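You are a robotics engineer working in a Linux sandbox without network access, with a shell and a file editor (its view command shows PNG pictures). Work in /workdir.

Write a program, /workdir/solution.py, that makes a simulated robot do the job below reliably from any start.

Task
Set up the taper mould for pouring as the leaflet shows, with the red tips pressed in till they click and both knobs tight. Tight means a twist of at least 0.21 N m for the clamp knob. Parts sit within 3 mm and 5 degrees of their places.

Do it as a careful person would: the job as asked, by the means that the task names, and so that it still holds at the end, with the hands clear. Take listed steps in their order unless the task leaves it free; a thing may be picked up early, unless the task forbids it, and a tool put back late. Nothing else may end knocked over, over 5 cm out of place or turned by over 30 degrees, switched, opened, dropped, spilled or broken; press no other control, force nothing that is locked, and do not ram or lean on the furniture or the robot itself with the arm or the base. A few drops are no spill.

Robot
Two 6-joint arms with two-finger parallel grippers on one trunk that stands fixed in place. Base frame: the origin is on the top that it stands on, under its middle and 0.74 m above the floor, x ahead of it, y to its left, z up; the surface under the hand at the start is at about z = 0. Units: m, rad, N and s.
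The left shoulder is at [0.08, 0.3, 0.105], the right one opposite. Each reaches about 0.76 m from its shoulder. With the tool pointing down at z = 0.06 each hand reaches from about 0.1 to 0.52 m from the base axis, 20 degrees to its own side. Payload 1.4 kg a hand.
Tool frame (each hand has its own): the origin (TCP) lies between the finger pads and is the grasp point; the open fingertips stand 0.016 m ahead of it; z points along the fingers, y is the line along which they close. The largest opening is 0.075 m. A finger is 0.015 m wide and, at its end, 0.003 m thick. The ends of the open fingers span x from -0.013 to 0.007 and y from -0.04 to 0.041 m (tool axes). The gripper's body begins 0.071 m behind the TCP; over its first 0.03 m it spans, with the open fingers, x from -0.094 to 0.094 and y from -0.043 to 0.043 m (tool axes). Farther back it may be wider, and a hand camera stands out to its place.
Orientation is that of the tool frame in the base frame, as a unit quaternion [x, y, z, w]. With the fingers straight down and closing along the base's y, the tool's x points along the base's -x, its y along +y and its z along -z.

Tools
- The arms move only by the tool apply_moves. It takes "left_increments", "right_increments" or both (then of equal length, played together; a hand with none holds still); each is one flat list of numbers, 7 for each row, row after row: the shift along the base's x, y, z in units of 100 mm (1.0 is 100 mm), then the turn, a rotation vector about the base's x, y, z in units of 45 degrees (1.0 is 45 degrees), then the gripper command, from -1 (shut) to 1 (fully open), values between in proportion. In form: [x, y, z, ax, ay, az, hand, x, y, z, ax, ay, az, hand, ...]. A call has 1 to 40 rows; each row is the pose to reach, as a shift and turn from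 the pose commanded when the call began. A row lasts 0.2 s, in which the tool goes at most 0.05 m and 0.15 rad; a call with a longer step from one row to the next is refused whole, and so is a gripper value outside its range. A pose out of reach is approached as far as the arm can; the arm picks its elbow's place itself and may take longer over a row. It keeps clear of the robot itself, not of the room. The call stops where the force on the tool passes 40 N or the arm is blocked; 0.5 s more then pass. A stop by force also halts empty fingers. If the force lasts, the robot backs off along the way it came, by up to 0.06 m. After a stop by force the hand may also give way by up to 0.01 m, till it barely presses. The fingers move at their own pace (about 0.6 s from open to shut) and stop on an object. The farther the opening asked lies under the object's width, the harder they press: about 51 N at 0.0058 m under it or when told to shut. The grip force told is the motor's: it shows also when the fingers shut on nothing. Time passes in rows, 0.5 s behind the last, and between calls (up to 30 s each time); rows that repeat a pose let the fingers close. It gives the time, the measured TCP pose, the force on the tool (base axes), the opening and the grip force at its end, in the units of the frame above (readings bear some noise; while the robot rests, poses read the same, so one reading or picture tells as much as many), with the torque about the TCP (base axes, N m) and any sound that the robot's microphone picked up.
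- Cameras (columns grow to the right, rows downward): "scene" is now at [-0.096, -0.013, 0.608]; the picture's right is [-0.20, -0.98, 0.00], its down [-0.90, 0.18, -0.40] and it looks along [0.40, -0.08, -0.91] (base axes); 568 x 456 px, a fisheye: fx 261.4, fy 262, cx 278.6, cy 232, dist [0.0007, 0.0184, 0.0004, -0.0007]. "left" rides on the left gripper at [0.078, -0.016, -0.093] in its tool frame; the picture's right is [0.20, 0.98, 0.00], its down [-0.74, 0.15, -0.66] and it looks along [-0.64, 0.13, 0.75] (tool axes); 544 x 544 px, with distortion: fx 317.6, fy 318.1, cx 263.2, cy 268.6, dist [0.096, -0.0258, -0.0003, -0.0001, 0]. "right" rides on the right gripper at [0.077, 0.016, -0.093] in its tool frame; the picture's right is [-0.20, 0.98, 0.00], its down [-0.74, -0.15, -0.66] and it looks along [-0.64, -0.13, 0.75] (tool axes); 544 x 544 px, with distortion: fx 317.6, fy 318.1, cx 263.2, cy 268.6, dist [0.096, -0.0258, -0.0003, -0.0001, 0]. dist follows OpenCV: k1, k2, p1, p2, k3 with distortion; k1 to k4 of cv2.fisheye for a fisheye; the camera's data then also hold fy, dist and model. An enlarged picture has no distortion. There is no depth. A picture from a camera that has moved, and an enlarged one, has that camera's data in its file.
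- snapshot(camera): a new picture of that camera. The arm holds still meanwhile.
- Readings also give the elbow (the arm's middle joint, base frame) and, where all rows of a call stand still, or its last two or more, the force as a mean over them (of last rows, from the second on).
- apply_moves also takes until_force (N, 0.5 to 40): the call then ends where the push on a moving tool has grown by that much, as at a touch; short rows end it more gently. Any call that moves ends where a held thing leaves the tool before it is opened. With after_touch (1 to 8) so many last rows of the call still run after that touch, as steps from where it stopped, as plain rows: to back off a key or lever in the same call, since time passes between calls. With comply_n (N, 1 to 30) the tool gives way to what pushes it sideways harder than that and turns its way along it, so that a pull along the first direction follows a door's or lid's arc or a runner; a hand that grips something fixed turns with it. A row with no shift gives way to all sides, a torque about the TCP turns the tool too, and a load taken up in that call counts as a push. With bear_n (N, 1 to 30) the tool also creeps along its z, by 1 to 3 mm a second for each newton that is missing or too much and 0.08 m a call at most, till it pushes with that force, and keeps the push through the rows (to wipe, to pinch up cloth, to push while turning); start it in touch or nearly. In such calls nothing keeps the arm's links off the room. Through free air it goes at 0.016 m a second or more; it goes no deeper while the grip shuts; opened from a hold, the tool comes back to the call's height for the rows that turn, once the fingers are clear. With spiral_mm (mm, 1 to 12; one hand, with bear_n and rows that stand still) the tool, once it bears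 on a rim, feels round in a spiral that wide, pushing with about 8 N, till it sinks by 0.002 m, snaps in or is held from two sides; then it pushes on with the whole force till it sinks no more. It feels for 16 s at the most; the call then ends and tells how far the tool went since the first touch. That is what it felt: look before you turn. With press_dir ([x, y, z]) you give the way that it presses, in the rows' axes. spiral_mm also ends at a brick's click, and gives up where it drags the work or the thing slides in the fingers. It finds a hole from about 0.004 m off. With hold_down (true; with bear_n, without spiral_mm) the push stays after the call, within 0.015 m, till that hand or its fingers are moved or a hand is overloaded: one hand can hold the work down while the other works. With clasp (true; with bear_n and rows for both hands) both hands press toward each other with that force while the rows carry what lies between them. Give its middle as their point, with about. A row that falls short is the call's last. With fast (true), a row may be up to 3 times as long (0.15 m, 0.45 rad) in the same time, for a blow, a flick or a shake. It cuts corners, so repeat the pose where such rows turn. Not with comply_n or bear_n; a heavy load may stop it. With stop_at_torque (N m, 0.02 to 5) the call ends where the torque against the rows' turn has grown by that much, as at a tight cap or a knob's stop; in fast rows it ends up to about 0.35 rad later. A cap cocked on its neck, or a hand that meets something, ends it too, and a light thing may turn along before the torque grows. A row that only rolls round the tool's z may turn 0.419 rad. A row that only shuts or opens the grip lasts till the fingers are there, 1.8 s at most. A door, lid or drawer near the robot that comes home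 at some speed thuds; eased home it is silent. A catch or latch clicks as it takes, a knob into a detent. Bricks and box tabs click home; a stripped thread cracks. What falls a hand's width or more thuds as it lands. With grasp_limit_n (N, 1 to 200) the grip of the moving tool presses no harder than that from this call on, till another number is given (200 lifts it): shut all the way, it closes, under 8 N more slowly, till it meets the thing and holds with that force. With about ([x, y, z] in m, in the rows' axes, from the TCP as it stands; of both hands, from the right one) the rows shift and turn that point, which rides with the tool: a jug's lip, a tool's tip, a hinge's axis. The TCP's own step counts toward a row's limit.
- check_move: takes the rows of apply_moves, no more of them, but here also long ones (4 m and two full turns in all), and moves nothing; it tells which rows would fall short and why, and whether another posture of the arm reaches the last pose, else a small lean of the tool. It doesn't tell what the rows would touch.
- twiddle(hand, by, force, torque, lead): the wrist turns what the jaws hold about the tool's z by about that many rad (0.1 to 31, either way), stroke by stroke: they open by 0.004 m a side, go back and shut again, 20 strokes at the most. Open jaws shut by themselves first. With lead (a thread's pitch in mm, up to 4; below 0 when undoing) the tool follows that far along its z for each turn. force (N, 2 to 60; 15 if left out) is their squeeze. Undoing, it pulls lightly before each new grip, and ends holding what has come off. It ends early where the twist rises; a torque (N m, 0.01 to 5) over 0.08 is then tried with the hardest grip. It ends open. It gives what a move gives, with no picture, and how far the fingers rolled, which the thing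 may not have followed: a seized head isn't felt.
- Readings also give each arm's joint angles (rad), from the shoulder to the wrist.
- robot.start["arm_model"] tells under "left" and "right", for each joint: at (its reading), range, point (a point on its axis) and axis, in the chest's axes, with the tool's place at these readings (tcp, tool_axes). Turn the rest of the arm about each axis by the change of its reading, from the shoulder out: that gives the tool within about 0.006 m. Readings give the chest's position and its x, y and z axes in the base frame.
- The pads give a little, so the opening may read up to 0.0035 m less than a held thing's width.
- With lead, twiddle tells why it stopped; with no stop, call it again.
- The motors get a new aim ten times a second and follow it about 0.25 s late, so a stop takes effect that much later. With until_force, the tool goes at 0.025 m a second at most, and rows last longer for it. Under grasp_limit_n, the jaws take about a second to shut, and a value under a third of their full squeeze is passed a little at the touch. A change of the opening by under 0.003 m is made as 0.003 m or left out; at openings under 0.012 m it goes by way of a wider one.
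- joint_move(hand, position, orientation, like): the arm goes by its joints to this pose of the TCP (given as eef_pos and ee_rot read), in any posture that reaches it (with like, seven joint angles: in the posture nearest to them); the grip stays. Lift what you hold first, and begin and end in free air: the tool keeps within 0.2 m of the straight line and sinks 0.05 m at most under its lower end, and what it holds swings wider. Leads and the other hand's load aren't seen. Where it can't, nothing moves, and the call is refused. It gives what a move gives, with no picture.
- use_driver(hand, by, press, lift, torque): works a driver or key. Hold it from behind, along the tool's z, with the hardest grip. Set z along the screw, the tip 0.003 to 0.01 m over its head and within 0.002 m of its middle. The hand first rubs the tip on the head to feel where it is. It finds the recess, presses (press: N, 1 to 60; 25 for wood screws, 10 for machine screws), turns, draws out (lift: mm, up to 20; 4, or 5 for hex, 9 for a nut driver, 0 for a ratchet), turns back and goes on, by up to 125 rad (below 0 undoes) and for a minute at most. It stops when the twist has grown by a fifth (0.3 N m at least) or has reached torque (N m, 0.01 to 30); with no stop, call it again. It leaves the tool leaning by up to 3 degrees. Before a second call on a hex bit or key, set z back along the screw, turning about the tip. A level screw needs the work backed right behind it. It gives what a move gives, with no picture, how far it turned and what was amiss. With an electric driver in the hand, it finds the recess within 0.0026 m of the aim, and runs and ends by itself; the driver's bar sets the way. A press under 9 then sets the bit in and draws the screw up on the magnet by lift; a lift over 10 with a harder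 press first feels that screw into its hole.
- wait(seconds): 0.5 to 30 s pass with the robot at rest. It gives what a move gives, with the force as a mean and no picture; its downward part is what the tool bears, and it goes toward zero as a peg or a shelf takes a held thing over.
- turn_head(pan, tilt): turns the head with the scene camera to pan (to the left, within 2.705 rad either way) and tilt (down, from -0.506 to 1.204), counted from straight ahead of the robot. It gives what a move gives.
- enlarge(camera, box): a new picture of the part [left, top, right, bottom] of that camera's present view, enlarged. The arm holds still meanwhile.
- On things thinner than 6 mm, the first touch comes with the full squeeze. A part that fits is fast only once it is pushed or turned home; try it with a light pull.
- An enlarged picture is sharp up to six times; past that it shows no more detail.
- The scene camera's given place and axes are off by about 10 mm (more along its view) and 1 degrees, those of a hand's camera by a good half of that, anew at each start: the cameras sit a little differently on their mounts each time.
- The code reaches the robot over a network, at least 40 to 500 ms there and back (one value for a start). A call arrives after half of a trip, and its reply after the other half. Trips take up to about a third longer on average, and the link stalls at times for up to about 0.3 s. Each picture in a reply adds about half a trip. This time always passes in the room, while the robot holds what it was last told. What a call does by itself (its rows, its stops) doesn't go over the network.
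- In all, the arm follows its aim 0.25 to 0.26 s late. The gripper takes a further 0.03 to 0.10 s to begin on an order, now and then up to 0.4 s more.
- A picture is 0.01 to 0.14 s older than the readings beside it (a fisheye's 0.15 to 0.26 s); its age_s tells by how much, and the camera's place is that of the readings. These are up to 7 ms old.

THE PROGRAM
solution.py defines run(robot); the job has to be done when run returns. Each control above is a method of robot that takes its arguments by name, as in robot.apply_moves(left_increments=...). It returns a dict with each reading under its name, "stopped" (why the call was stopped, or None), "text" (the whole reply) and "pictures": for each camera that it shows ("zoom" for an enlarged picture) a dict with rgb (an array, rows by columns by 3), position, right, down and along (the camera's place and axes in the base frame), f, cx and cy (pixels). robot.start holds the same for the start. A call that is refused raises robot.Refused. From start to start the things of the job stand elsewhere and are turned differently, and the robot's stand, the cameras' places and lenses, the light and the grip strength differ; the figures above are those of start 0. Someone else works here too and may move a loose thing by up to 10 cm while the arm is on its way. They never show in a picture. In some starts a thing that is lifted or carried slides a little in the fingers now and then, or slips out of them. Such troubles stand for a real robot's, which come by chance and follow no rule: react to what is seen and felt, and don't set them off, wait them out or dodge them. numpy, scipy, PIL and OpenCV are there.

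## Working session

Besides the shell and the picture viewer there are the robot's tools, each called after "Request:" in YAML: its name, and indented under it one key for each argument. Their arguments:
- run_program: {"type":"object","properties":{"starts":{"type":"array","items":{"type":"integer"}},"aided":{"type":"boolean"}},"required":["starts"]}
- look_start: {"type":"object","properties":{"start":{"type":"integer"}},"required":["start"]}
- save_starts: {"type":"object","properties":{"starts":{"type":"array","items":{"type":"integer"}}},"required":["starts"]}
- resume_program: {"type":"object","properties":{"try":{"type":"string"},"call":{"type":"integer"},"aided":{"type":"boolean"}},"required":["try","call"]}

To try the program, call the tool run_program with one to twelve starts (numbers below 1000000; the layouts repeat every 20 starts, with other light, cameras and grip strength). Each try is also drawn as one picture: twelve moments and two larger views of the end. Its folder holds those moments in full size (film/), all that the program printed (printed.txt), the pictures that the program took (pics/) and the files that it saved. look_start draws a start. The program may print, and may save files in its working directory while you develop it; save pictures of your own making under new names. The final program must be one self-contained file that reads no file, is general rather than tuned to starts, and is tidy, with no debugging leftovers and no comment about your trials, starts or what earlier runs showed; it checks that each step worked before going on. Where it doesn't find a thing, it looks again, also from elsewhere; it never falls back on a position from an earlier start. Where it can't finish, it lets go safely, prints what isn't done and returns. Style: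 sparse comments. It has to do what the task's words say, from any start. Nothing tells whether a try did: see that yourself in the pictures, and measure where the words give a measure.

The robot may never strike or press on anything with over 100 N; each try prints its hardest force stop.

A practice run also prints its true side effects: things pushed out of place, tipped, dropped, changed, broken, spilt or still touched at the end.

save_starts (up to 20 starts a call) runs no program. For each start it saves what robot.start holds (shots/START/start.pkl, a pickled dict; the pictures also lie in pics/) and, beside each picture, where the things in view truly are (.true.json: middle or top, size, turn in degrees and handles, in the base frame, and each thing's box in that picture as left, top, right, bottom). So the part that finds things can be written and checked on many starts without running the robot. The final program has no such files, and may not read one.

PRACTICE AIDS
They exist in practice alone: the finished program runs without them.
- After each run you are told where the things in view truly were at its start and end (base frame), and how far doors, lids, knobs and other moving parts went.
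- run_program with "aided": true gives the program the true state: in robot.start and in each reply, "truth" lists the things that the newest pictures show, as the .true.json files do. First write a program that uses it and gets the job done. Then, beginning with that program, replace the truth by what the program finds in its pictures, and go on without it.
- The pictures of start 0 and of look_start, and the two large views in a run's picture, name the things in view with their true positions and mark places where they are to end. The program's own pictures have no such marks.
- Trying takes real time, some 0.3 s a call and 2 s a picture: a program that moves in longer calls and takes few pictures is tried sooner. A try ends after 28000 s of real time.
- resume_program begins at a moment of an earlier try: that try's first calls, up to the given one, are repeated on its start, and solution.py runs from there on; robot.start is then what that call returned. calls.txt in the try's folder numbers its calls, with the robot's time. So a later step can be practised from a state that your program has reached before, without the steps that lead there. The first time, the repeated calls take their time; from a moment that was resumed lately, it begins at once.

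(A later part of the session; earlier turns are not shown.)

```bash
cd /workdir; wc src/*; cat src/1_geo.py src/2_parts.py
```

```text
  217  1307  8247 src/1_geo.py
  225  1578 10839 src/2_parts.py
  260  1590 12219 src/3_vision.py
  180  1115  8923 src/4_arm.py
  275  1841 15146 src/5_room.py
  210  1372 11313 src/6_find.py
  613  3633 30197 src/7_job.py
 1980 12436 96884 total
"""Sets up the taper mould: tips, brace, tubes, trough, knobs, bridge and pins, in the leaflet's order.

Edge models of the parts are fitted to the pictures. One Kalman filter holds the poses of the parts
together with the errors of the arms and cameras, so every look also calibrates the robot.
"""
import itertools
import math

import cv2
import numpy as np
from scipy import linalg, ndimage
from scipy.spatial.transform import Rotation

# ---------------------------------------------------------------- geometry

MM, DEG = 0.001, math.pi / 180
UP = np.array([0.0, 0.0, 1.0])


def length(v):
    return np.linalg.norm(v, axis=-1)


def unit(v):
    return np.asarray(v, float) / np.maximum(length(v), 1e-12)[..., None]


def wrap(a, period=2 * math.pi):
    return (a + period / 2) % period - period / 2


def ramp(x, low, high):
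    return np.clip((x - low) / (high - low), 0, 1)


def rot(v):
    return cv2.Rodrigues(np.asarray(v, float))[0]


def rotvec(R):
    return Rotation.from_matrix(R).as_rotvec()


def spin(axis, a):
    """Turns by the angles a about a coordinate axis."""
    R, i, j = np.zeros(np.shape(a) + (3, 3)), (axis + 1) % 3, (axis + 2) % 3
    R[..., axis, axis] = 1
    R[..., i, i] = R[..., j, j] = np.cos(a)
    R[..., j, i] = np.sin(a)
    R[..., i, j] = -R[..., j, i]
    return R


def pose(p=(0, 0, 0), R=np.eye(3)):
    T = np.zeros(np.shape(p)[:-1] + (4, 4))
    T[..., :3, :3], T[..., :3, 3], T[..., 3, 3] = R, p, 1
    return T


def flat(x, y, z=0.0, yaw=0.0):
    return pose((x, y, z), spin(2, yaw))


def inv(T):
    return pose(-T[:3, :3].T @ T[:3, 3], T[:3, :3].T)


def at(T, p):
    return np.asarray(p, float) @ T[:3, :3].T + T[:3, 3]


def step(x):
    return pose(x[:3], rot(x[3:6]))


def unstep(T):
    return np.r_[T[:3, 3], rotvec(T[:3, :3])]


def adjoint(T):
    R = T[:3, :3]
    return np.block([[R, np.cross(T[:3, 3], R.T).T], [0 * R, R]])


def shifted(T, d):
    return pose(T[:3, 3] + d, T[:3, :3])


def turned(T, v, about):
    R = rot(v)
    return pose(about + R @ (T[:3, 3] - about), R @ T[:3, :3])


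def backed(T, d):
    return shifted(T, -d * T[:3, 2])


def apart(A, B):
    """Distance and angle between two poses."""
    return length(A[:3, 3] - B[:3, 3]), length(rotvec(A[:3, :3] @ B[:3, :3].T))


def yaw_of(T):
    return math.atan2(T[1, 0], T[0, 0])


def tilt_of(T):
    return math.acos(np.clip(T[2, 2], -1, 1))


def aim(p, heading, lean):
    """Tool pose at p with level jaws; the fingers lean from straight down toward heading."""
    return pose(p, spin(2, heading) @ spin(1, math.pi - lean))


# ---------------------------------------------------------------- kinematics

SIDE = {"left": -1.0, "right": 1.0}
UPPER, FORE, CRANK, WRIST = 0.264, 0.25225, 0.2402, 0.074
TOOL = np.array([0.044, 0.0, 0.1663])
LOW = np.array([-2.583, -1.535, 0.035, -1.535, 0.035, -2.059])
HIGH = np.array([3.019, 2.059, 3.054, 1.535, 3.106, 2.059])
PARK = np.array([0.0, -0.7, 1.6, 0.3, 1.57, 0.0])
WIDEST = 0.075
PAD = np.array([-1, 0, 6]) * MM


def hand_balls():
    """Balls that fill the hand: x, y, z, radius, margin wanted (mm), and the side of a finger's ball."""
    balls = [(x, y, -70, 24, 5, 0) for x in (-78, -44, -12) for y in (-22, 22)]
    balls += [(-44, 0, z, 32, 6, 0) for z in (-110, -145, -175)] + [(x, 0, -109, 9, 5, 0) for x in (5, 30, 55)]
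    for z in (14.5, 10, 4, -3, -11, -20, -30, -42, -58):
        r = np.interp(z, (-58, -40, -20, 0, 16), (11, 12.5, 9, 4, 1.5))
        back, front = np.interp(z, (-46, -32, -17, 0, 14), (-88, -60, -33, -20, -8)), 8 - 0.08 * z
        balls += [(x, side * r, z, r, 0.5 + 0.06 * (16 - z), side)
                  for x in np.linspace(back + r, front - r, 3 if z > -25 else 4) for side in (-1, 1)]
    return np.array(balls) * [MM, MM, MM, MM, MM, 1]


HAND = hand_balls()
# Balls that fill the links: the link, how far along it and across it (mm), and the radius.
LINKS = np.array([(1, 40, 0, 44), (1, 90, 0, 34), (1, 135, 0, 32), (1, 180, 0, 33), (1, 225, 0, 40), (2, 0, 0, 50),
                  (2, 20, 35, 50), (2, 65, 45, 50), (2, 115, 34, 36), (2, 160, 22, 33), (2, 205, 11, 35),
                  (3, 0, 0, 44), (3, 40, 0, 40)])
RADII = np.r_[HAND[:, 3], 19 * MM, 36 * MM, LINKS[:, 3] * MM]
FINGERS = np.flatnonzero(HAND[:, 5])
MARGINS = np.r_[HAND[:, 4], 5 * MM, 6 * MM, np.full(len(LINKS), 10 * MM)]


class Linkage:
    """The geometry of an arm. Most methods take one posture or many."""

    def __init__(self, hand):
        self.side, self.upper, self.low, self.high = SIDE[hand], UPPER, LOW, HIGH
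        self.mount = pose((0.06, -0.3 * self.side, 0.105))

    def chain(self, q):
        """The tool's pose, a point on each joint's axis, and that axis."""
        s, q = self.side, np.moveaxis(q, -1, 0)
        swing, pitch = self.mount[:3, :3] @ spin(2, s * q[0]), q[1] + q[2] + q[3]
        out, across, up = swing[..., 0], swing[..., 1], swing[..., 2]
        points = [self.mount[:3, 3] + d * out for d in (0, 0.02)]
        for link, a in ((self.upper, q[1]), (FORE, q[1] + q[2] - CRANK), (WRIST, pitch)):
            points.append(points[-1] + link * (np.sin(a)[..., None] * out + np.cos(a)[..., None] * up))
        wrist = swing @ spin(1, pitch)
        R = wrist @ spin(0, s * (q[4] - math.pi / 2)) @ spin(2, s * q[5])
        axes = [s * up, across, across, across, s * wrist[..., 0], s * R[..., 2]]
        return pose(points[4] + R @ TOOL, R), np.stack(points + points[-1:], -2), np.stack(axes, -2)

    def fk(self, q):
        return self.chain(q)[0]

    def ik(self, T, margin=0.0):
        """The posture for a tool pose, or None where it is out of reach."""
        s, back = self.side, self.mount[:3, :3].T
        w = back @ (T[:3, 3] - T[:3, :3] @ TOOL - self.mount[:3, 3])
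        swing = math.atan2(w[1], w[0])
        M = spin(2, -swing) @ back @ T[:3, :3]
        pitch = math.atan2(M[0, 2], M[2, 2]) % (2 * math.pi)
        u = math.hypot(w[0], w[1]) - 0.02 - WRIST * math.sin(pitch)
        v = w[2] - WRIST * math.cos(pitch)
        c = (u * u + v * v - self.upper ** 2 - FORE ** 2) / (2 * self.upper * FORE)
        if abs(c) > 1 or abs(M[1, 2]) > 1:
            return None
        bend = math.acos(c)
        rise = math.atan2(u, v) - math.atan2(FORE * math.sin(bend), self.upper + FORE * c)
        q = np.array([s * swing, rise, bend + CRANK, wrap(pitch - rise - bend - CRANK),
                      math.pi / 2 - s * math.asin(M[1, 2]), s * math.atan2(M[1, 0], M[1, 1])])
        return q if (q > self.low + margin).all() and (q < self.high - margin).all() and bend > 5 * margin else None

    def raised(self, q, height):
        """The posture with the tool that much higher, leaning outward as far as its reach demands."""
        T, _, axes = self.chain(q)
        T = shifted(T, height * UP)
        higher = (self.ik(turned(T, -lean * axes[1], T[:3, 3]), 0.04) for lean in np.arange(0, 1.5, 0.05))
        return next((posture for posture in higher if posture is not None), q)

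    def leverage(self, q, point=PAD):
        """The joint torques from a newton that pushes up on a point of the tool."""
        T, points, axes = self.chain(q)
        return np.cross(axes, (T @ np.r_[point, 1])[..., None, :3] - points)[..., 2]

    def own_weight(self, q):
        T, points, axes = self.chain(q)
        centres = np.array([points[1:3].mean(0), points[2:4].mean(0), points[4], at(T, (-0.04, 0, -0.09))])
        borne = np.array([[14, 10, 8, 7]] * 2 + [[0, 10, 8, 7], [0, 0, 8, 7]] + [[0, 0, 0, 7]] * 2)
        return -(np.cross(axes[:, None], centres - points[:, None])[..., 2] * borne).sum(1)

    def balls(self, q, gap):
        """Centres of the balls of hand, camera, wrist motor and links."""
        T, points, axes = self.chain(q)
        local = np.vstack([HAND[:, :3] + HAND[:, 5:] * [0, gap / 2, 0], (0.085, 0.016 * self.side, -0.103)])
        motor = points[..., 4:5, :] - 0.05 * self.side * axes[..., 4:5, :]
        along = unit(np.diff(points, axis=-2))[..., LINKS[:, 0], :]
        across = np.cross(along, axes[..., 1:2, :])
        links = points[..., LINKS[:, 0], :] + MM * (LINKS[:, 1:2] * along + LINKS[:, 2:3] * across)
        return np.concatenate([local @ np.swapaxes(T[..., :3, :3], -1, -2) + T[..., None, :3, 3], motor, links], -2)


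# ---------------------------------------------------------------- the parts

# What marks the inner side of an edge, as weights on the relative change of red, green and blue.
CUES = np.array([(0, 0, 0), (0.58, 0.58, 0.58), (-0.58, -0.58, -0.58), (1, -0.8, -0.2), (-1, 0.2, 0.8),
                 (0.4, 0.6, -1)], np.float32)
ANY, LIGHT, DARK, RED, BLUE, GOLD = range(6)
FAR, NEAR = 1, -1
EDGE = np.dtype([("point", float, 3), ("along", float, 3), ("inward", float, 3), ("cue", int), ("weight", float),
                 ("side", int)])


def edge_points(points, along, inward, cue, weight, side=0):
    edges = np.zeros(len(points), EDGE)
    for name, value in zip(EDGE.names, (points * MM, along, inward, cue, weight, side)):
        edges[name] = value
    return edges


class Shape:
    """Edges and solids in a part's own frame, given in millimetres; z is up from its foot."""

    def __init__(self):
        self.edges, self.rods, self.solids = np.zeros(0, EDGE), [], []

    def add(self, *columns):
        self.edges = np.concatenate([self.edges, edge_points(*columns)])
        return self

    def line(self, a, b, inward, cue, weight=1.0, side=0):
        a, b = np.array(a, float), np.array(b, float)
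        n = round(1.8 * math.sqrt(length(b - a)))
        return self.add(a + (b - a) * ((np.arange(n) + 0.5) / n)[:, None], unit(b - a), inward, cue, weight, side)

    def frame(self, x, y, z, cue, weight=1.0, side=0):
        for s in (-1, 1):
            self.line((-x, s * y, z), (x, s * y, z), (0, -s, 0), cue, weight, side)
            self.line((s * x, -y, z), (s * x, y, z), (-s, 0, 0), cue, weight, side)
        return self

    def ring(self, x, z, r, cue, weight=1.0, side=0, lobes=0.0):
        n = 56 if lobes else 8 + round(1.6 * r)
        a = (np.arange(n) + 0.5) * 2 * math.pi / n
        out = np.stack([np.cos(a), np.sin(a), 0 * a], 1)
        P = (r + lobes * np.cos(8 * a))[:, None] * out + [x, 0, z]
        return self.add(P, unit(np.roll(P, -1, 0) - np.roll(P, 1, 0)), -out, cue, weight, side)

    def rod(self, x, z0, z1, r, cue, weight=1.0):
        """The two sides of an upright cylinder."""
        self.rods.append((x, np.linspace(z0, z1, 4 + round((z1 - z0) / 6))[1:-1], r, cue, weight))
        return self

    def box(self, x0, x1, y0, y1, z0, z1):
        low, high = np.array([x0, y0, z0]) * MM, np.array([x1, y1, z1]) * MM
        self.solids.append(((low + high) / 2, (high - low) / 2, False))
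        return self

    def drum(self, x, z0, z1, r, y=0.0):
        self.solids.append((np.array([x, y, (z0 + z1) / 2]) * MM, np.array([r, r, (z1 - z0) / 2]) * MM, True))
        return self

    def outline(self, eye):
        """The edges that face the eye."""
        facing = ((eye - self.edges["point"]) * self.edges["inward"]).sum(1)
        found = [self.edges[self.edges["side"] * facing >= 0]]
        for (x, zs, r, cue, weight), s in itertools.product(self.rods, (-1, 1)):
            d = eye[:2] / MM - [x, 0]
            a = math.atan2(d[1], d[0]) + s * math.acos(r / max(length(d), r))
            out = np.array([math.cos(a), math.sin(a), 0])
            found.append(edge_points(r * out + [x, 0, 0] + zs[:, None] * UP, UP, -out, cue, weight))
        return np.concatenate(found)

    def hides(self, P, eye, grow):
        """Which points have a solid, grown by that much, between them and the eye."""
        D = np.where(np.abs(eye - P) < 1e-9, 1e-9, eye - P)
        hidden = np.zeros(len(P), bool)
        for centre, half, drum in self.solids:
            a, b = (centre - half - grow - P) / D, (centre + half + grow - P) / D
            enter, leave = np.maximum(np.minimum(a, b).max(1), 0), np.minimum(np.maximum(a, b).min(1), 1)
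            if drum:
                o, d = (P - centre)[:, :2], D[:, :2]
                nearest = np.clip(-(o * d).sum(1) / (d * d).sum(1), enter, leave)
                leave = np.where(length(o + nearest[:, None] * d) < half[0] + grow, leave, -1)
            hidden |= enter < leave
        return hidden

    def distance(self, P):
        nearest = np.ones(len(P))
        for centre, half, drum in self.solids:
            d = np.abs(P - centre) - half
            if drum:
                d = np.stack([length((P - centre)[:, :2]) - half[0], d[:, 2]], 1)
            nearest = np.minimum(nearest, length(np.maximum(d, 0)) + np.minimum(d.max(1), 0))
        return nearest

    def bounds(self):
        return (np.min([centre - half for centre, half, _ in self.solids], 0),
                np.max([centre + half for centre, half, _ in self.solids], 0))

    def skin(self):
        """A few points on the solids' surfaces."""
        points = []
        for centre, half, drum in self.solids:
            steps = [np.linspace(-h, h, 2 + int(h / 0.012)) * (0.8 if drum and k < 2 else 1) for k, h in enumerate(half)]
            points += [centre + p for p in itertools.product(*steps)]
        return np.array(points)


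ROW, POSTS = (-80, -40, 0, 40, 80), (-148, 148)


def base_shape():
    s = Shape().box(-170, 170, -40, 40, 0, 12).frame(170, 40, 11.6, BLUE, 1, FAR).frame(170, 40, 0.4, BLUE, 0.6, NEAR)
    for x in POSTS:
        s.drum(x, 12, 66, 7).drum(x, 66, 132.5, 4).ring(x, 66, 7, LIGHT).rod(x, 14, 66, 7, ANY, 0.3)
        s.rod(x, 70, 122, 4, ANY, 0.3).rod(x, 123, 132, 4, LIGHT).ring(x, 132.5, 3, LIGHT, 1, FAR)
    for x in ROW:
        s.ring(x, 12, 16, DARK)
    return s


def tip_shape():
    s = Shape().drum(0, 0, 24, 15.1).rod(0, 1, 23, 15.1, RED).ring(0, 24, 13.1, ANY, 0.7, NEAR)
    return s.ring(0, 23.4, 15.1, RED, 1, FAR).ring(0, 0.4, 15, RED, 0.7, NEAR)


def brace_shape():
    s = Shape().box(-165, 165, -21.7, 21.7, 0, 9).frame(165, 21.7, 8.8, ANY, 1, FAR)
    s.frame(165, 21.7, 8.8, LIGHT, 0.4, NEAR).frame(165, 21.7, 0.2, ANY, 0.4, NEAR)
    for x in POSTS:
        s.ring(x, 9, 4.6, DARK)
    for x in ROW:
        s.ring(x, 9, 12.5, DARK, 0.7)
    return s


def tube_shape():
    s = Shape().drum(0, 0, 99.2, 12).ring(0, 99.15, 12, LIGHT, 1, FAR).ring(0, 100, 9.55, DARK)
    return s.rod(0, 2, 96, 12, ANY, 0.3).ring(0, 0.8, 11.9, ANY, 0.3, NEAR)


def trough_shape():
    s = Shape().box(-165, 165, -26, 26, 6, 10).box(-96, 96, -16, 16, 0, 6)
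    for k in (-1, 1):
        s.box(-108, 108, k * 24.5 - 1.5, k * 24.5 + 1.5, 10, 28).box(k * 106.5 - 1.5, k * 106.5 + 1.5, -26, 26, 10, 27)
        s.line((k * 165, -26, 10), (k * 165, 26, 10), (-k, 0, 0), LIGHT).ring(k * 148, 10, 4.3, DARK)
        s.line((-108, k * 26, 27.8), (108, k * 26, 27.8), (0, -k, 0), LIGHT)
        s.line((-105, k * 23, 28), (105, k * 23, 28), (0, k, 0), LIGHT, 0.3)
        for y in (-26, 26):
            s.line((k * 110, y, 9.8), (k * 165, y, 9.8), (0, -y / 26, 0), LIGHT)
            s.line((k * 108, y, 11), (k * 108, y, 27), (-k, 0, 0), ANY, 0.4)
    for x in ROW:
        s.ring(x, 10, 9, DARK)
    return s


def knob_shape():
    s = Shape().drum(0, 12, 23, 15.3).drum(0, 23, 24.5, 13.5).drum(0, 0, 12, 9.9)
    s.rod(0, 12, 23, 16.06, DARK, 0.4).rod(0, 0, 12, 9.94, DARK).ring(0, 0, 9.94, DARK, 0.7, NEAR)
    s.ring(0, 25, 14.3, DARK, 1, FAR, 0.69).ring(0, 25, 14.3, ANY, 0.5, NEAR, 0.69)
    return s.ring(0, 12, 15.8, DARK, 0.6, NEAR, 0.61)


def bridge_shape():
    s = Shape().box(-114, 114, -8, 8, 0, 12).frame(114, 8, 12, GOLD, 1, FAR).frame(114, 8, 12, LIGHT, 1, NEAR)
    for x in ROW:
        s.ring(x, 12, 4.05, ANY, 0.7)
    return s


def pin_shape():
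    s = Shape().drum(0, 134.6, 154, 7).drum(0, 0, 134.6, 1.4).rod(0, 135, 153, 7, LIGHT).rod(0, 0, 130, 1.4, ANY, 0.3)
    return s.ring(0, 153.7, 6.8, LIGHT, 1, FAR).ring(0, 134.8, 6.9, LIGHT, 1, NEAR)


def robot_shape():
    s = Shape().drum(0, 0, 90, 55).drum(-15, 90, 330, 42).drum(-60, 330, 700, 75)
    for y in (-300, 300):
        s.box(22, 98, y - 102, y + 102, 0, 6).drum(60, 0, 140, 46, y)
    return s


class Kind:
    """A sort of part. Lengths come in mm.

    period: the turn after which it looks the same; stand: the height of its foot where it waits;
    holds: (x, z) of the places to grip it; draw: the lift that frees it; seats: (x, z) of its foot on its
    guide; ledge: the height over its seat at which it enters; play: how far it can shift there;
    squeeze and press: the grip and the push that it takes (N).
    """

    def __init__(self, name, shape, count=1, period=math.pi, stand=0, width=0, weight=0.0, holds=(), draw=12,
                 guide=None, seats=(), ledge=0, play=0.3, squeeze=45, press=12):
        self.name, self.shape, self.count, self.period, self.weight = name, shape, count, period, weight
        self.stand, self.width, self.draw, self.ledge = stand * MM, width * MM, draw * MM, ledge * MM
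        self.holds, self.seats = ([np.array([x, 0, z]) * MM for x, z in pairs] for pairs in (holds, seats))
        self.guide, self.long, self.play, self.squeeze, self.press = guide, period == math.pi, play, squeeze, press
        self.low, self.high = shape.bounds()
        self.skin = shape.skin()


BASE = Kind("base", base_shape(), stand=2.8)
RACK = Kind("tube rack", Shape().box(-122, 122, -24, 24, 0, 10))
BLOCK = Kind("pin block", Shape().box(-116, 116, -26, 26, 0, 52))
SHADOW = Kind("finished mould", Shape().box(-165, 165, -26, 26, 0, 120))
REST = Kind("brace rest", Shape().box(-121, -109, -32, 32, 0, 12).box(109, 121, -32, 32, 0, 12).box(-109, 109, -6, 6, 0, 4))
TIP = Kind("tip", tip_shape(), 5, 0, width=31, weight=0.15, holds=[(0, 23.5)],
           guide=BASE, seats=[(x, 5.2) for x in ROW], ledge=6.8, play=0.1, squeeze=14, press=30)
BRACE = Kind("brace", brace_shape(), stand=12, width=44, weight=0.7, holds=[(x, z) for z in (8, 14) for x in range(-90, 91, 30)],
             guide=BASE, seats=[(0, 67)], ledge=66)
TUBE = Kind("tube", tube_shape(), 5, 0, stand=10, width=24, weight=0.5, holds=[(0, 86), (0, 76)], draw=45,
            guide=BRACE, seats=[(x, -47.8) for x in ROW], ledge=56.8, squeeze=60, press=22)
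TROUGH = Kind("trough", trough_shape(), width=52, weight=2.5, holds=[(x, 23) for x in range(-60, 61, 20)],
              guide=BASE, seats=[(0, 113.2)], ledge=13.3)
KNOB = Kind("knob", knob_shape(), 2, math.pi / 4, width=31, weight=0.2, holds=[(0, 19)],
            guide=BASE, seats=[(x, 130.6) for x in POSTS], ledge=1.9, squeeze=30, press=5)
BRIDGE = Kind("bridge", bridge_shape(), width=16, weight=0.4, holds=[(x, 14.5) for x in range(-90, 91, 30)],
              guide=TROUGH, seats=[(0, 22)], ledge=6, play=0.6, press=8)
PIN = Kind("pin", pin_shape(), 5, 0, stand=8, width=14, weight=0.1, holds=[(0, 147)], draw=52,
           guide=BRIDGE, seats=[(x, -122.6) for x in ROW], ledge=134.6, press=6)
ORDER = (TIP, BRACE, TUBE, TROUGH, KNOB, BRIDGE, PIN)
KINDS = (BASE, RACK, BLOCK, REST, SHADOW) + ORDER
# What waits in a holder, at what pitch, and how far it may lean there (degrees).
HOLDERS = {RACK: (TUBE, 0.048, 0.5), BLOCK: (PIN, 0.045, 1.5)}
```

```bash
cd /workdir; cat src/3_vision.py
```

```text
# ---------------------------------------------------------------- fitting edge models to pictures

class View:
    """An enlarged picture and the camera that took it."""

    def __init__(self, picture, camera):
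        self.rgb, self.camera = np.asarray(picture["rgb"]), camera
        self.nominal, self.c = picture["f"], np.array([picture["cx"], picture["cy"]])
        self.size = np.array(self.rgb.shape[1::-1])
        self.soft = cv2.GaussianBlur(self.rgb.astype(np.float32), (0, 0), 0.8)
        small = cv2.pyrDown(self.soft)
        level = cv2.GaussianBlur(small, (0, 0), 2) + 14
        self.slopes = [cv2.Sobel(small, -1, 1 - k, k) / 4 / level for k in (0, 1)]

    @property
    def f(self):
        return self.nominal * (1 + self.camera.lens)

    def pixel(self, P):
        return self.c + self.f * P[..., :2] / np.maximum(P[..., 2:], 0.005)

    def inside(self, uv, border=3):
        return ((uv > border) & (uv < self.size - 1 - border)).all(-1)

    def sample(self, uv, image=None):
        uv = uv.astype(np.float32)
        return cv2.remap(self.soft if image is None else image, uv[..., 0], uv[..., 1], cv2.INTER_LINEAR,
                         borderMode=cv2.BORDER_REPLICATE)

    def project(self, M, x, edges):
        """Pixels and inward normals of edges, how they shift with x (pose and lens), and pixels per metre."""
        M = M @ step(x)
        P = at(M, edges["point"])
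        depth = np.maximum(P[:, 2:], 0.005)
        p, scale = P[:, :2] / depth, self.f * (1 + x[6]) / depth
        along, inward = ((d[:, :2] - p * d[:, 2:]) for d in (edges[k] @ M[:3, :3].T for k in ("along", "inward")))
        normal = unit(along[:, ::-1] * [1, -1])
        normal *= np.where((normal * inward).sum(1) < 0, -1, 1)[:, None]
        g = (np.c_[normal, -(normal * p).sum(1)] * scale) @ M[:3, :3]
        J = np.c_[g, np.cross(edges["point"], g), self.f * (normal * p).sum(1)]
        return self.c + scale * depth * p, normal, J, scale[:, 0]

    def nearest_edges(self, uv, normal, cue, reach):
        """Offset to the likeliest edge along each normal, and its strength."""
        s = np.arange(-2 * reach - 4, 2 * reach + 5) / 2
        line, side = uv[:, None] + s[None, :, None] * normal[:, None], normal[:, None, ::-1] * [1.2, -1.2]
        colour = (self.sample(line) + self.sample(line + side) + self.sample(line - side)) / 3
        level = ndimage.uniform_filter1d(colour, 21, axis=1, mode="nearest")[:, 4:-4] + 14
        slope, s = (colour[:, 6:-2] - colour[:, 2:-6]) / level, s[5:-5]
        e = np.where(cue[:, None] == ANY, length(slope), np.einsum("nsk,nk->ns", slope, CUES[cue]))
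        mid = e[:, 1:-1]
        peak = (mid >= e[:, :-2]) & (mid > e[:, 2:]) & (mid > 0.03)
        n, k = np.arange(len(uv)), (peak * np.minimum(mid, 0.5) * np.exp(-(s / reach) ** 2)).argmax(1)
        a, b, c = e[n, k], e[n, k + 1], e[n, k + 2]
        return s[k] + 0.25 * np.clip((c - a) / np.maximum(2 * b - a - c, 1e-9), -1, 1), b * peak[n, k]

    def responses(self, keys, blur):
        """For each cue and direction, the strongest such edge near each pixel of the halved picture."""
        maps, size = [], 2 * round(blur / 2) + 1
        for cue, k in zip(*np.divmod(keys, 12)):
            slope = self.slopes[0] * math.cos(k * math.pi / 6) + self.slopes[1] * math.sin(k * math.pi / 6)
            e = np.clip(length(slope) * 0.7 if cue == ANY else slope @ CUES[cue], 0.04, 0.3) - 0.04
            maps.append(np.pad(cv2.blur(cv2.dilate(e, np.ones((size, size))), (size, size)), 1))
        return np.array(maps) / 0.26

    def guesses(self, M, C, edges, rng):
        """A few likely values of x, from a cloud of tries that narrows round by round."""
        edges = edges[rng.permutation(len(edges))[:110]]
        _, normal, J, _ = self.project(M, np.zeros(7), edges)
        L = np.linalg.cholesky(C)
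        spread = np.percentile(length(J @ L), 80)
        if spread < 2:
            return [np.zeros(7)]
        turn = np.rint(np.arctan2(normal[:, 1], normal[:, 0]) * 6 / math.pi).astype(int) % 12
        keys, which = np.unique(edges["cue"] * 12 + turn, return_inverse=True)
        Z, blur = 1.3 * rng.normal(size=(2000, 7)), spread / 2
        shape = np.linalg.inv(np.linalg.cholesky((J @ L).T @ (J @ L) / len(J) + blur ** 2 * np.eye(7)))
        while True:
            X = Z @ L.T
            R = M[:3, :3] @ Rotation.from_rotvec(X[:, 3:6]).as_matrix()
            uv = self.pixel(edges["point"] @ R.transpose(0, 2, 1) + at(M, X[:, :3])[:, None])
            maps = self.responses(keys, max(blur, 2))
            u, v = (np.clip(uv[..., k] / 2 + 1.5, 0, maps.shape[2 - k] - 1).astype(int) for k in (0, 1))
            score = maps[which, v, u] @ edges["weight"] / edges["weight"].sum() - 0.003 * (Z * Z).sum(1)
            Z = Z[np.argsort(-score)[:80]]
            if blur < 2.5:
                break
            Z = np.vstack([Z, np.repeat(Z, 12, 0) + 0.7 * blur * rng.normal(size=(960, 7)) @ shape])
            blur /= 2
        found = [np.zeros(7)]
        for x in Z @ L.T:
            if len(found) < 4 and all(np.abs(J @ (x - other)).max() > 4 for other in found):
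                found.append(x)
        return found

    def track(self, M, x, C, edges, reaches):
        """Refines x. Also gives the share of the edges found, and the fit as rows A with A x = z."""
        prior = linalg.block_diag(np.linalg.inv(C), 1.0)
        for reach in reaches:
            uv, normal, J, scale = self.project(M, x, edges)
            blur = np.hypot(0.45, 0.13 * MM * scale)
            reach = round(reach * max(1, np.median(blur)))
            d, strength = self.nearest_edges(uv, normal, edges["cue"], reach)
            trust = edges["weight"] * np.minimum(strength / 0.2, 1) * self.inside(uv)
            J = np.c_[J, 0.7 * blur]
            d, y = d + J[:, :7] @ x, np.r_[x, 0]
            for _ in range(3):
                w = trust / (1 + ((d - J @ y) / (0.4 * reach)) ** 2) ** 2
                w = w / blur ** 2 / (1 + w.sum() / 40)
                y = np.linalg.solve(prior + J.T @ (J * w[:, None]), J.T @ (w * d))
            x = y[:7]
        hits = (np.abs(d - J @ y) < np.hypot(0.8, 0.4 * MM * scale)) & (strength > 0.06) & self.inside(uv)
        info, pull = J.T @ (J * w[:, None]), J.T @ (w * d)
        share = info[:7, 7] / (info[7, 7] + 1)
        values, vectors = np.linalg.eigh(info[:7, :7] - np.outer(share, info[7, :7]))
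        roots = np.sqrt(np.maximum(values, 1e-6))
        return (x, np.average(hits, weights=edges["weight"]), roots[:, None] * vectors.T,
                vectors.T @ (pull[:7] - share * pull[7]) / roots)


# ---------------------------------------------------------------- what is known, and how well

def doubt(*sd):
    """Doubt about a pose, as the root of its covariance, from three shifts (mm) and three turns (degrees)."""
    return np.diag(np.multiply(sd, np.repeat([MM, DEG], 3)))


def spread(shift, turn, lift=None, tilt=None):
    """The same for a thing that stands; lift and tilt default to shift and turn."""
    lift, tilt = shift if lift is None else lift, turn if tilt is None else tilt
    return doubt(shift, shift, lift, tilt, tilt, turn)


class Belief:
    """One Gaussian over the errors of all arms, cameras and parts."""

    def __init__(self):
        self.P, self.owners = np.zeros((0, 0)), []

    def add(self, owner, sd):
        n = len(self.P)
        self.P = linalg.block_diag(self.P, np.diag(np.square(sd)))
        self.owners.append(owner)
        return np.arange(n, len(self.P))

    def fade(self, slots, keep, C):
        self.P[slots] *= keep
        self.P[:, slots] *= keep
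        self.P[np.ix_(slots, slots)] += C

    def surprise(self, H, miss, R):
        return miss @ np.linalg.solve(H @ self.P @ H.T + R, miss)

    def update(self, measure, R):
        """Iterated Kalman step; measure() gives the Jacobian and the miss for the present state."""
        total = np.zeros(len(self.P))
        for _ in range(3):
            H, miss = measure()
            gain = np.linalg.solve(H @ self.P @ H.T + R, H @ self.P).T
            dx = gain @ (miss + H @ total) - total
            total += dx
            for owner in self.owners:
                owner.nudge(dx[owner.slots])
        P = self.P - gain @ (H @ self.P)
        self.P = (P + P.T) / 2


class Frame:
    """Something rigid whose pose T in its parent's frame is uncertain."""

    def __init__(self, belief, T, sd, parent=None):
        self.belief, self.T, self.parent = belief, T, parent
        self.slots = belief.add(self, sd)

    def world(self):
        return self.parent.world() @ self.T if self.parent else self.T

    def motion(self):
        """How the errors move it, as a twist in the base frame."""
        J = self.parent.motion() if self.parent else np.zeros((6, len(self.belief.P)))
        J[:, self.slots[:6]] += adjoint(self.world())
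        return J

    def against(self, other):
        """How the errors move it against another frame, in its own axes."""
        return adjoint(inv(self.world())) @ (self.motion() - (other.motion() if other else 0))

    def nudge(self, dx):
        self.T = self.T @ step(dx)

    def loosen(self, A):
        self.belief.fade(self.slots[:6], 1, A @ A.T)

    def attach(self, parent):
        T, F = self.world(), np.eye(len(self.belief.P))
        F[self.slots] = self.against(parent)
        self.belief.P = F @ self.belief.P @ F.T
        self.parent, self.T = parent, inv(parent.world()) @ T if parent else T

    def constrain(self, residual, sd):
        """Takes in that residual(T) is about zero."""
        def measure():
            H, miss = np.zeros((len(sd), len(self.belief.P))), -residual(self.T)
            H[:, self.slots] = np.transpose([residual(self.T @ step(1e-6 * e)) + miss for e in np.eye(6)]) / 1e-6
            return H, miss

        self.belief.update(measure, np.diag(np.square(sd)))


class Body(Frame):
    def __init__(self, belief, kind):
        super().__init__(belief, pose(), np.zeros(6))
        self.kind, self.known, self.seated, self.sure, self.failures = kind, False, False, False, 0

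    def put(self, T, A, parent=None):
        self.T, self.parent, self.known = T, parent, True
        self.belief.fade(self.slots, 0, A @ A.T)

    def found(self):
        return self.known and (not isinstance(self.parent, Body) or self.parent.found())

    def middle(self):
        return at(self.world(), (self.kind.low + self.kind.high) / 2)

    def corners(self):
        return at(self.world(), list(itertools.product(*zip(self.kind.low, self.kind.high))))


def camera_pose(picture):
    u, _, vt = np.linalg.svd(np.array([picture[k] for k in ("right", "down", "along")], float).T)
    return pose(picture["position"], u @ vt)


class Camera(Frame):
    def __init__(self, belief, name, picture, arm=None):
        T = inv(arm.sent) @ camera_pose(picture) if arm else camera_pose(picture)
        super().__init__(belief, T, np.r_[np.diag(spread(5, 0.6, 9) if arm else spread(9, 1, 15)), 0.004], arm)
        self.name, self.lens, self.size = name, 0.0, np.array(np.shape(picture["rgb"])[1::-1])
        self.f, self.c, self.k = picture["f"], np.array([picture["cx"], picture["cy"]]), picture["dist"][:2]
        self.fisheye = picture.get("model") == "fisheye"

    def nudge(self, dx):
        super().nudge(dx)
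        self.lens += dx[6]

    def pixel(self, points, T=None):
        """Where points lie in the plain, distorted picture."""
        P = at(inv(self.world() if T is None else T), points)
        a = np.minimum(np.arctan2(length(P[..., :2]), P[..., 2]), 1.3 if self.fisheye else 0.95)
        r = a if self.fisheye else np.tan(a)
        return self.c + self.f * unit(P[..., :2]) * (r * (1 + self.k[0] * r ** 2 + self.k[1] * r ** 4))[..., None]

    def box(self, points, border):
        """The square of the plain picture that takes in the points."""
        uv = np.clip(self.pixel(points), 0, self.size)
        side = np.clip(np.ptp(uv, axis=0).max() + 2 * border, self.size[0] / (6 if self.fisheye else 3), self.size.min())
        corner = np.clip((uv.min(0) + uv.max(0) - side) / 2, 0, self.size - side)
        return [int(v) for v in (*corner, *(corner + side))]
```

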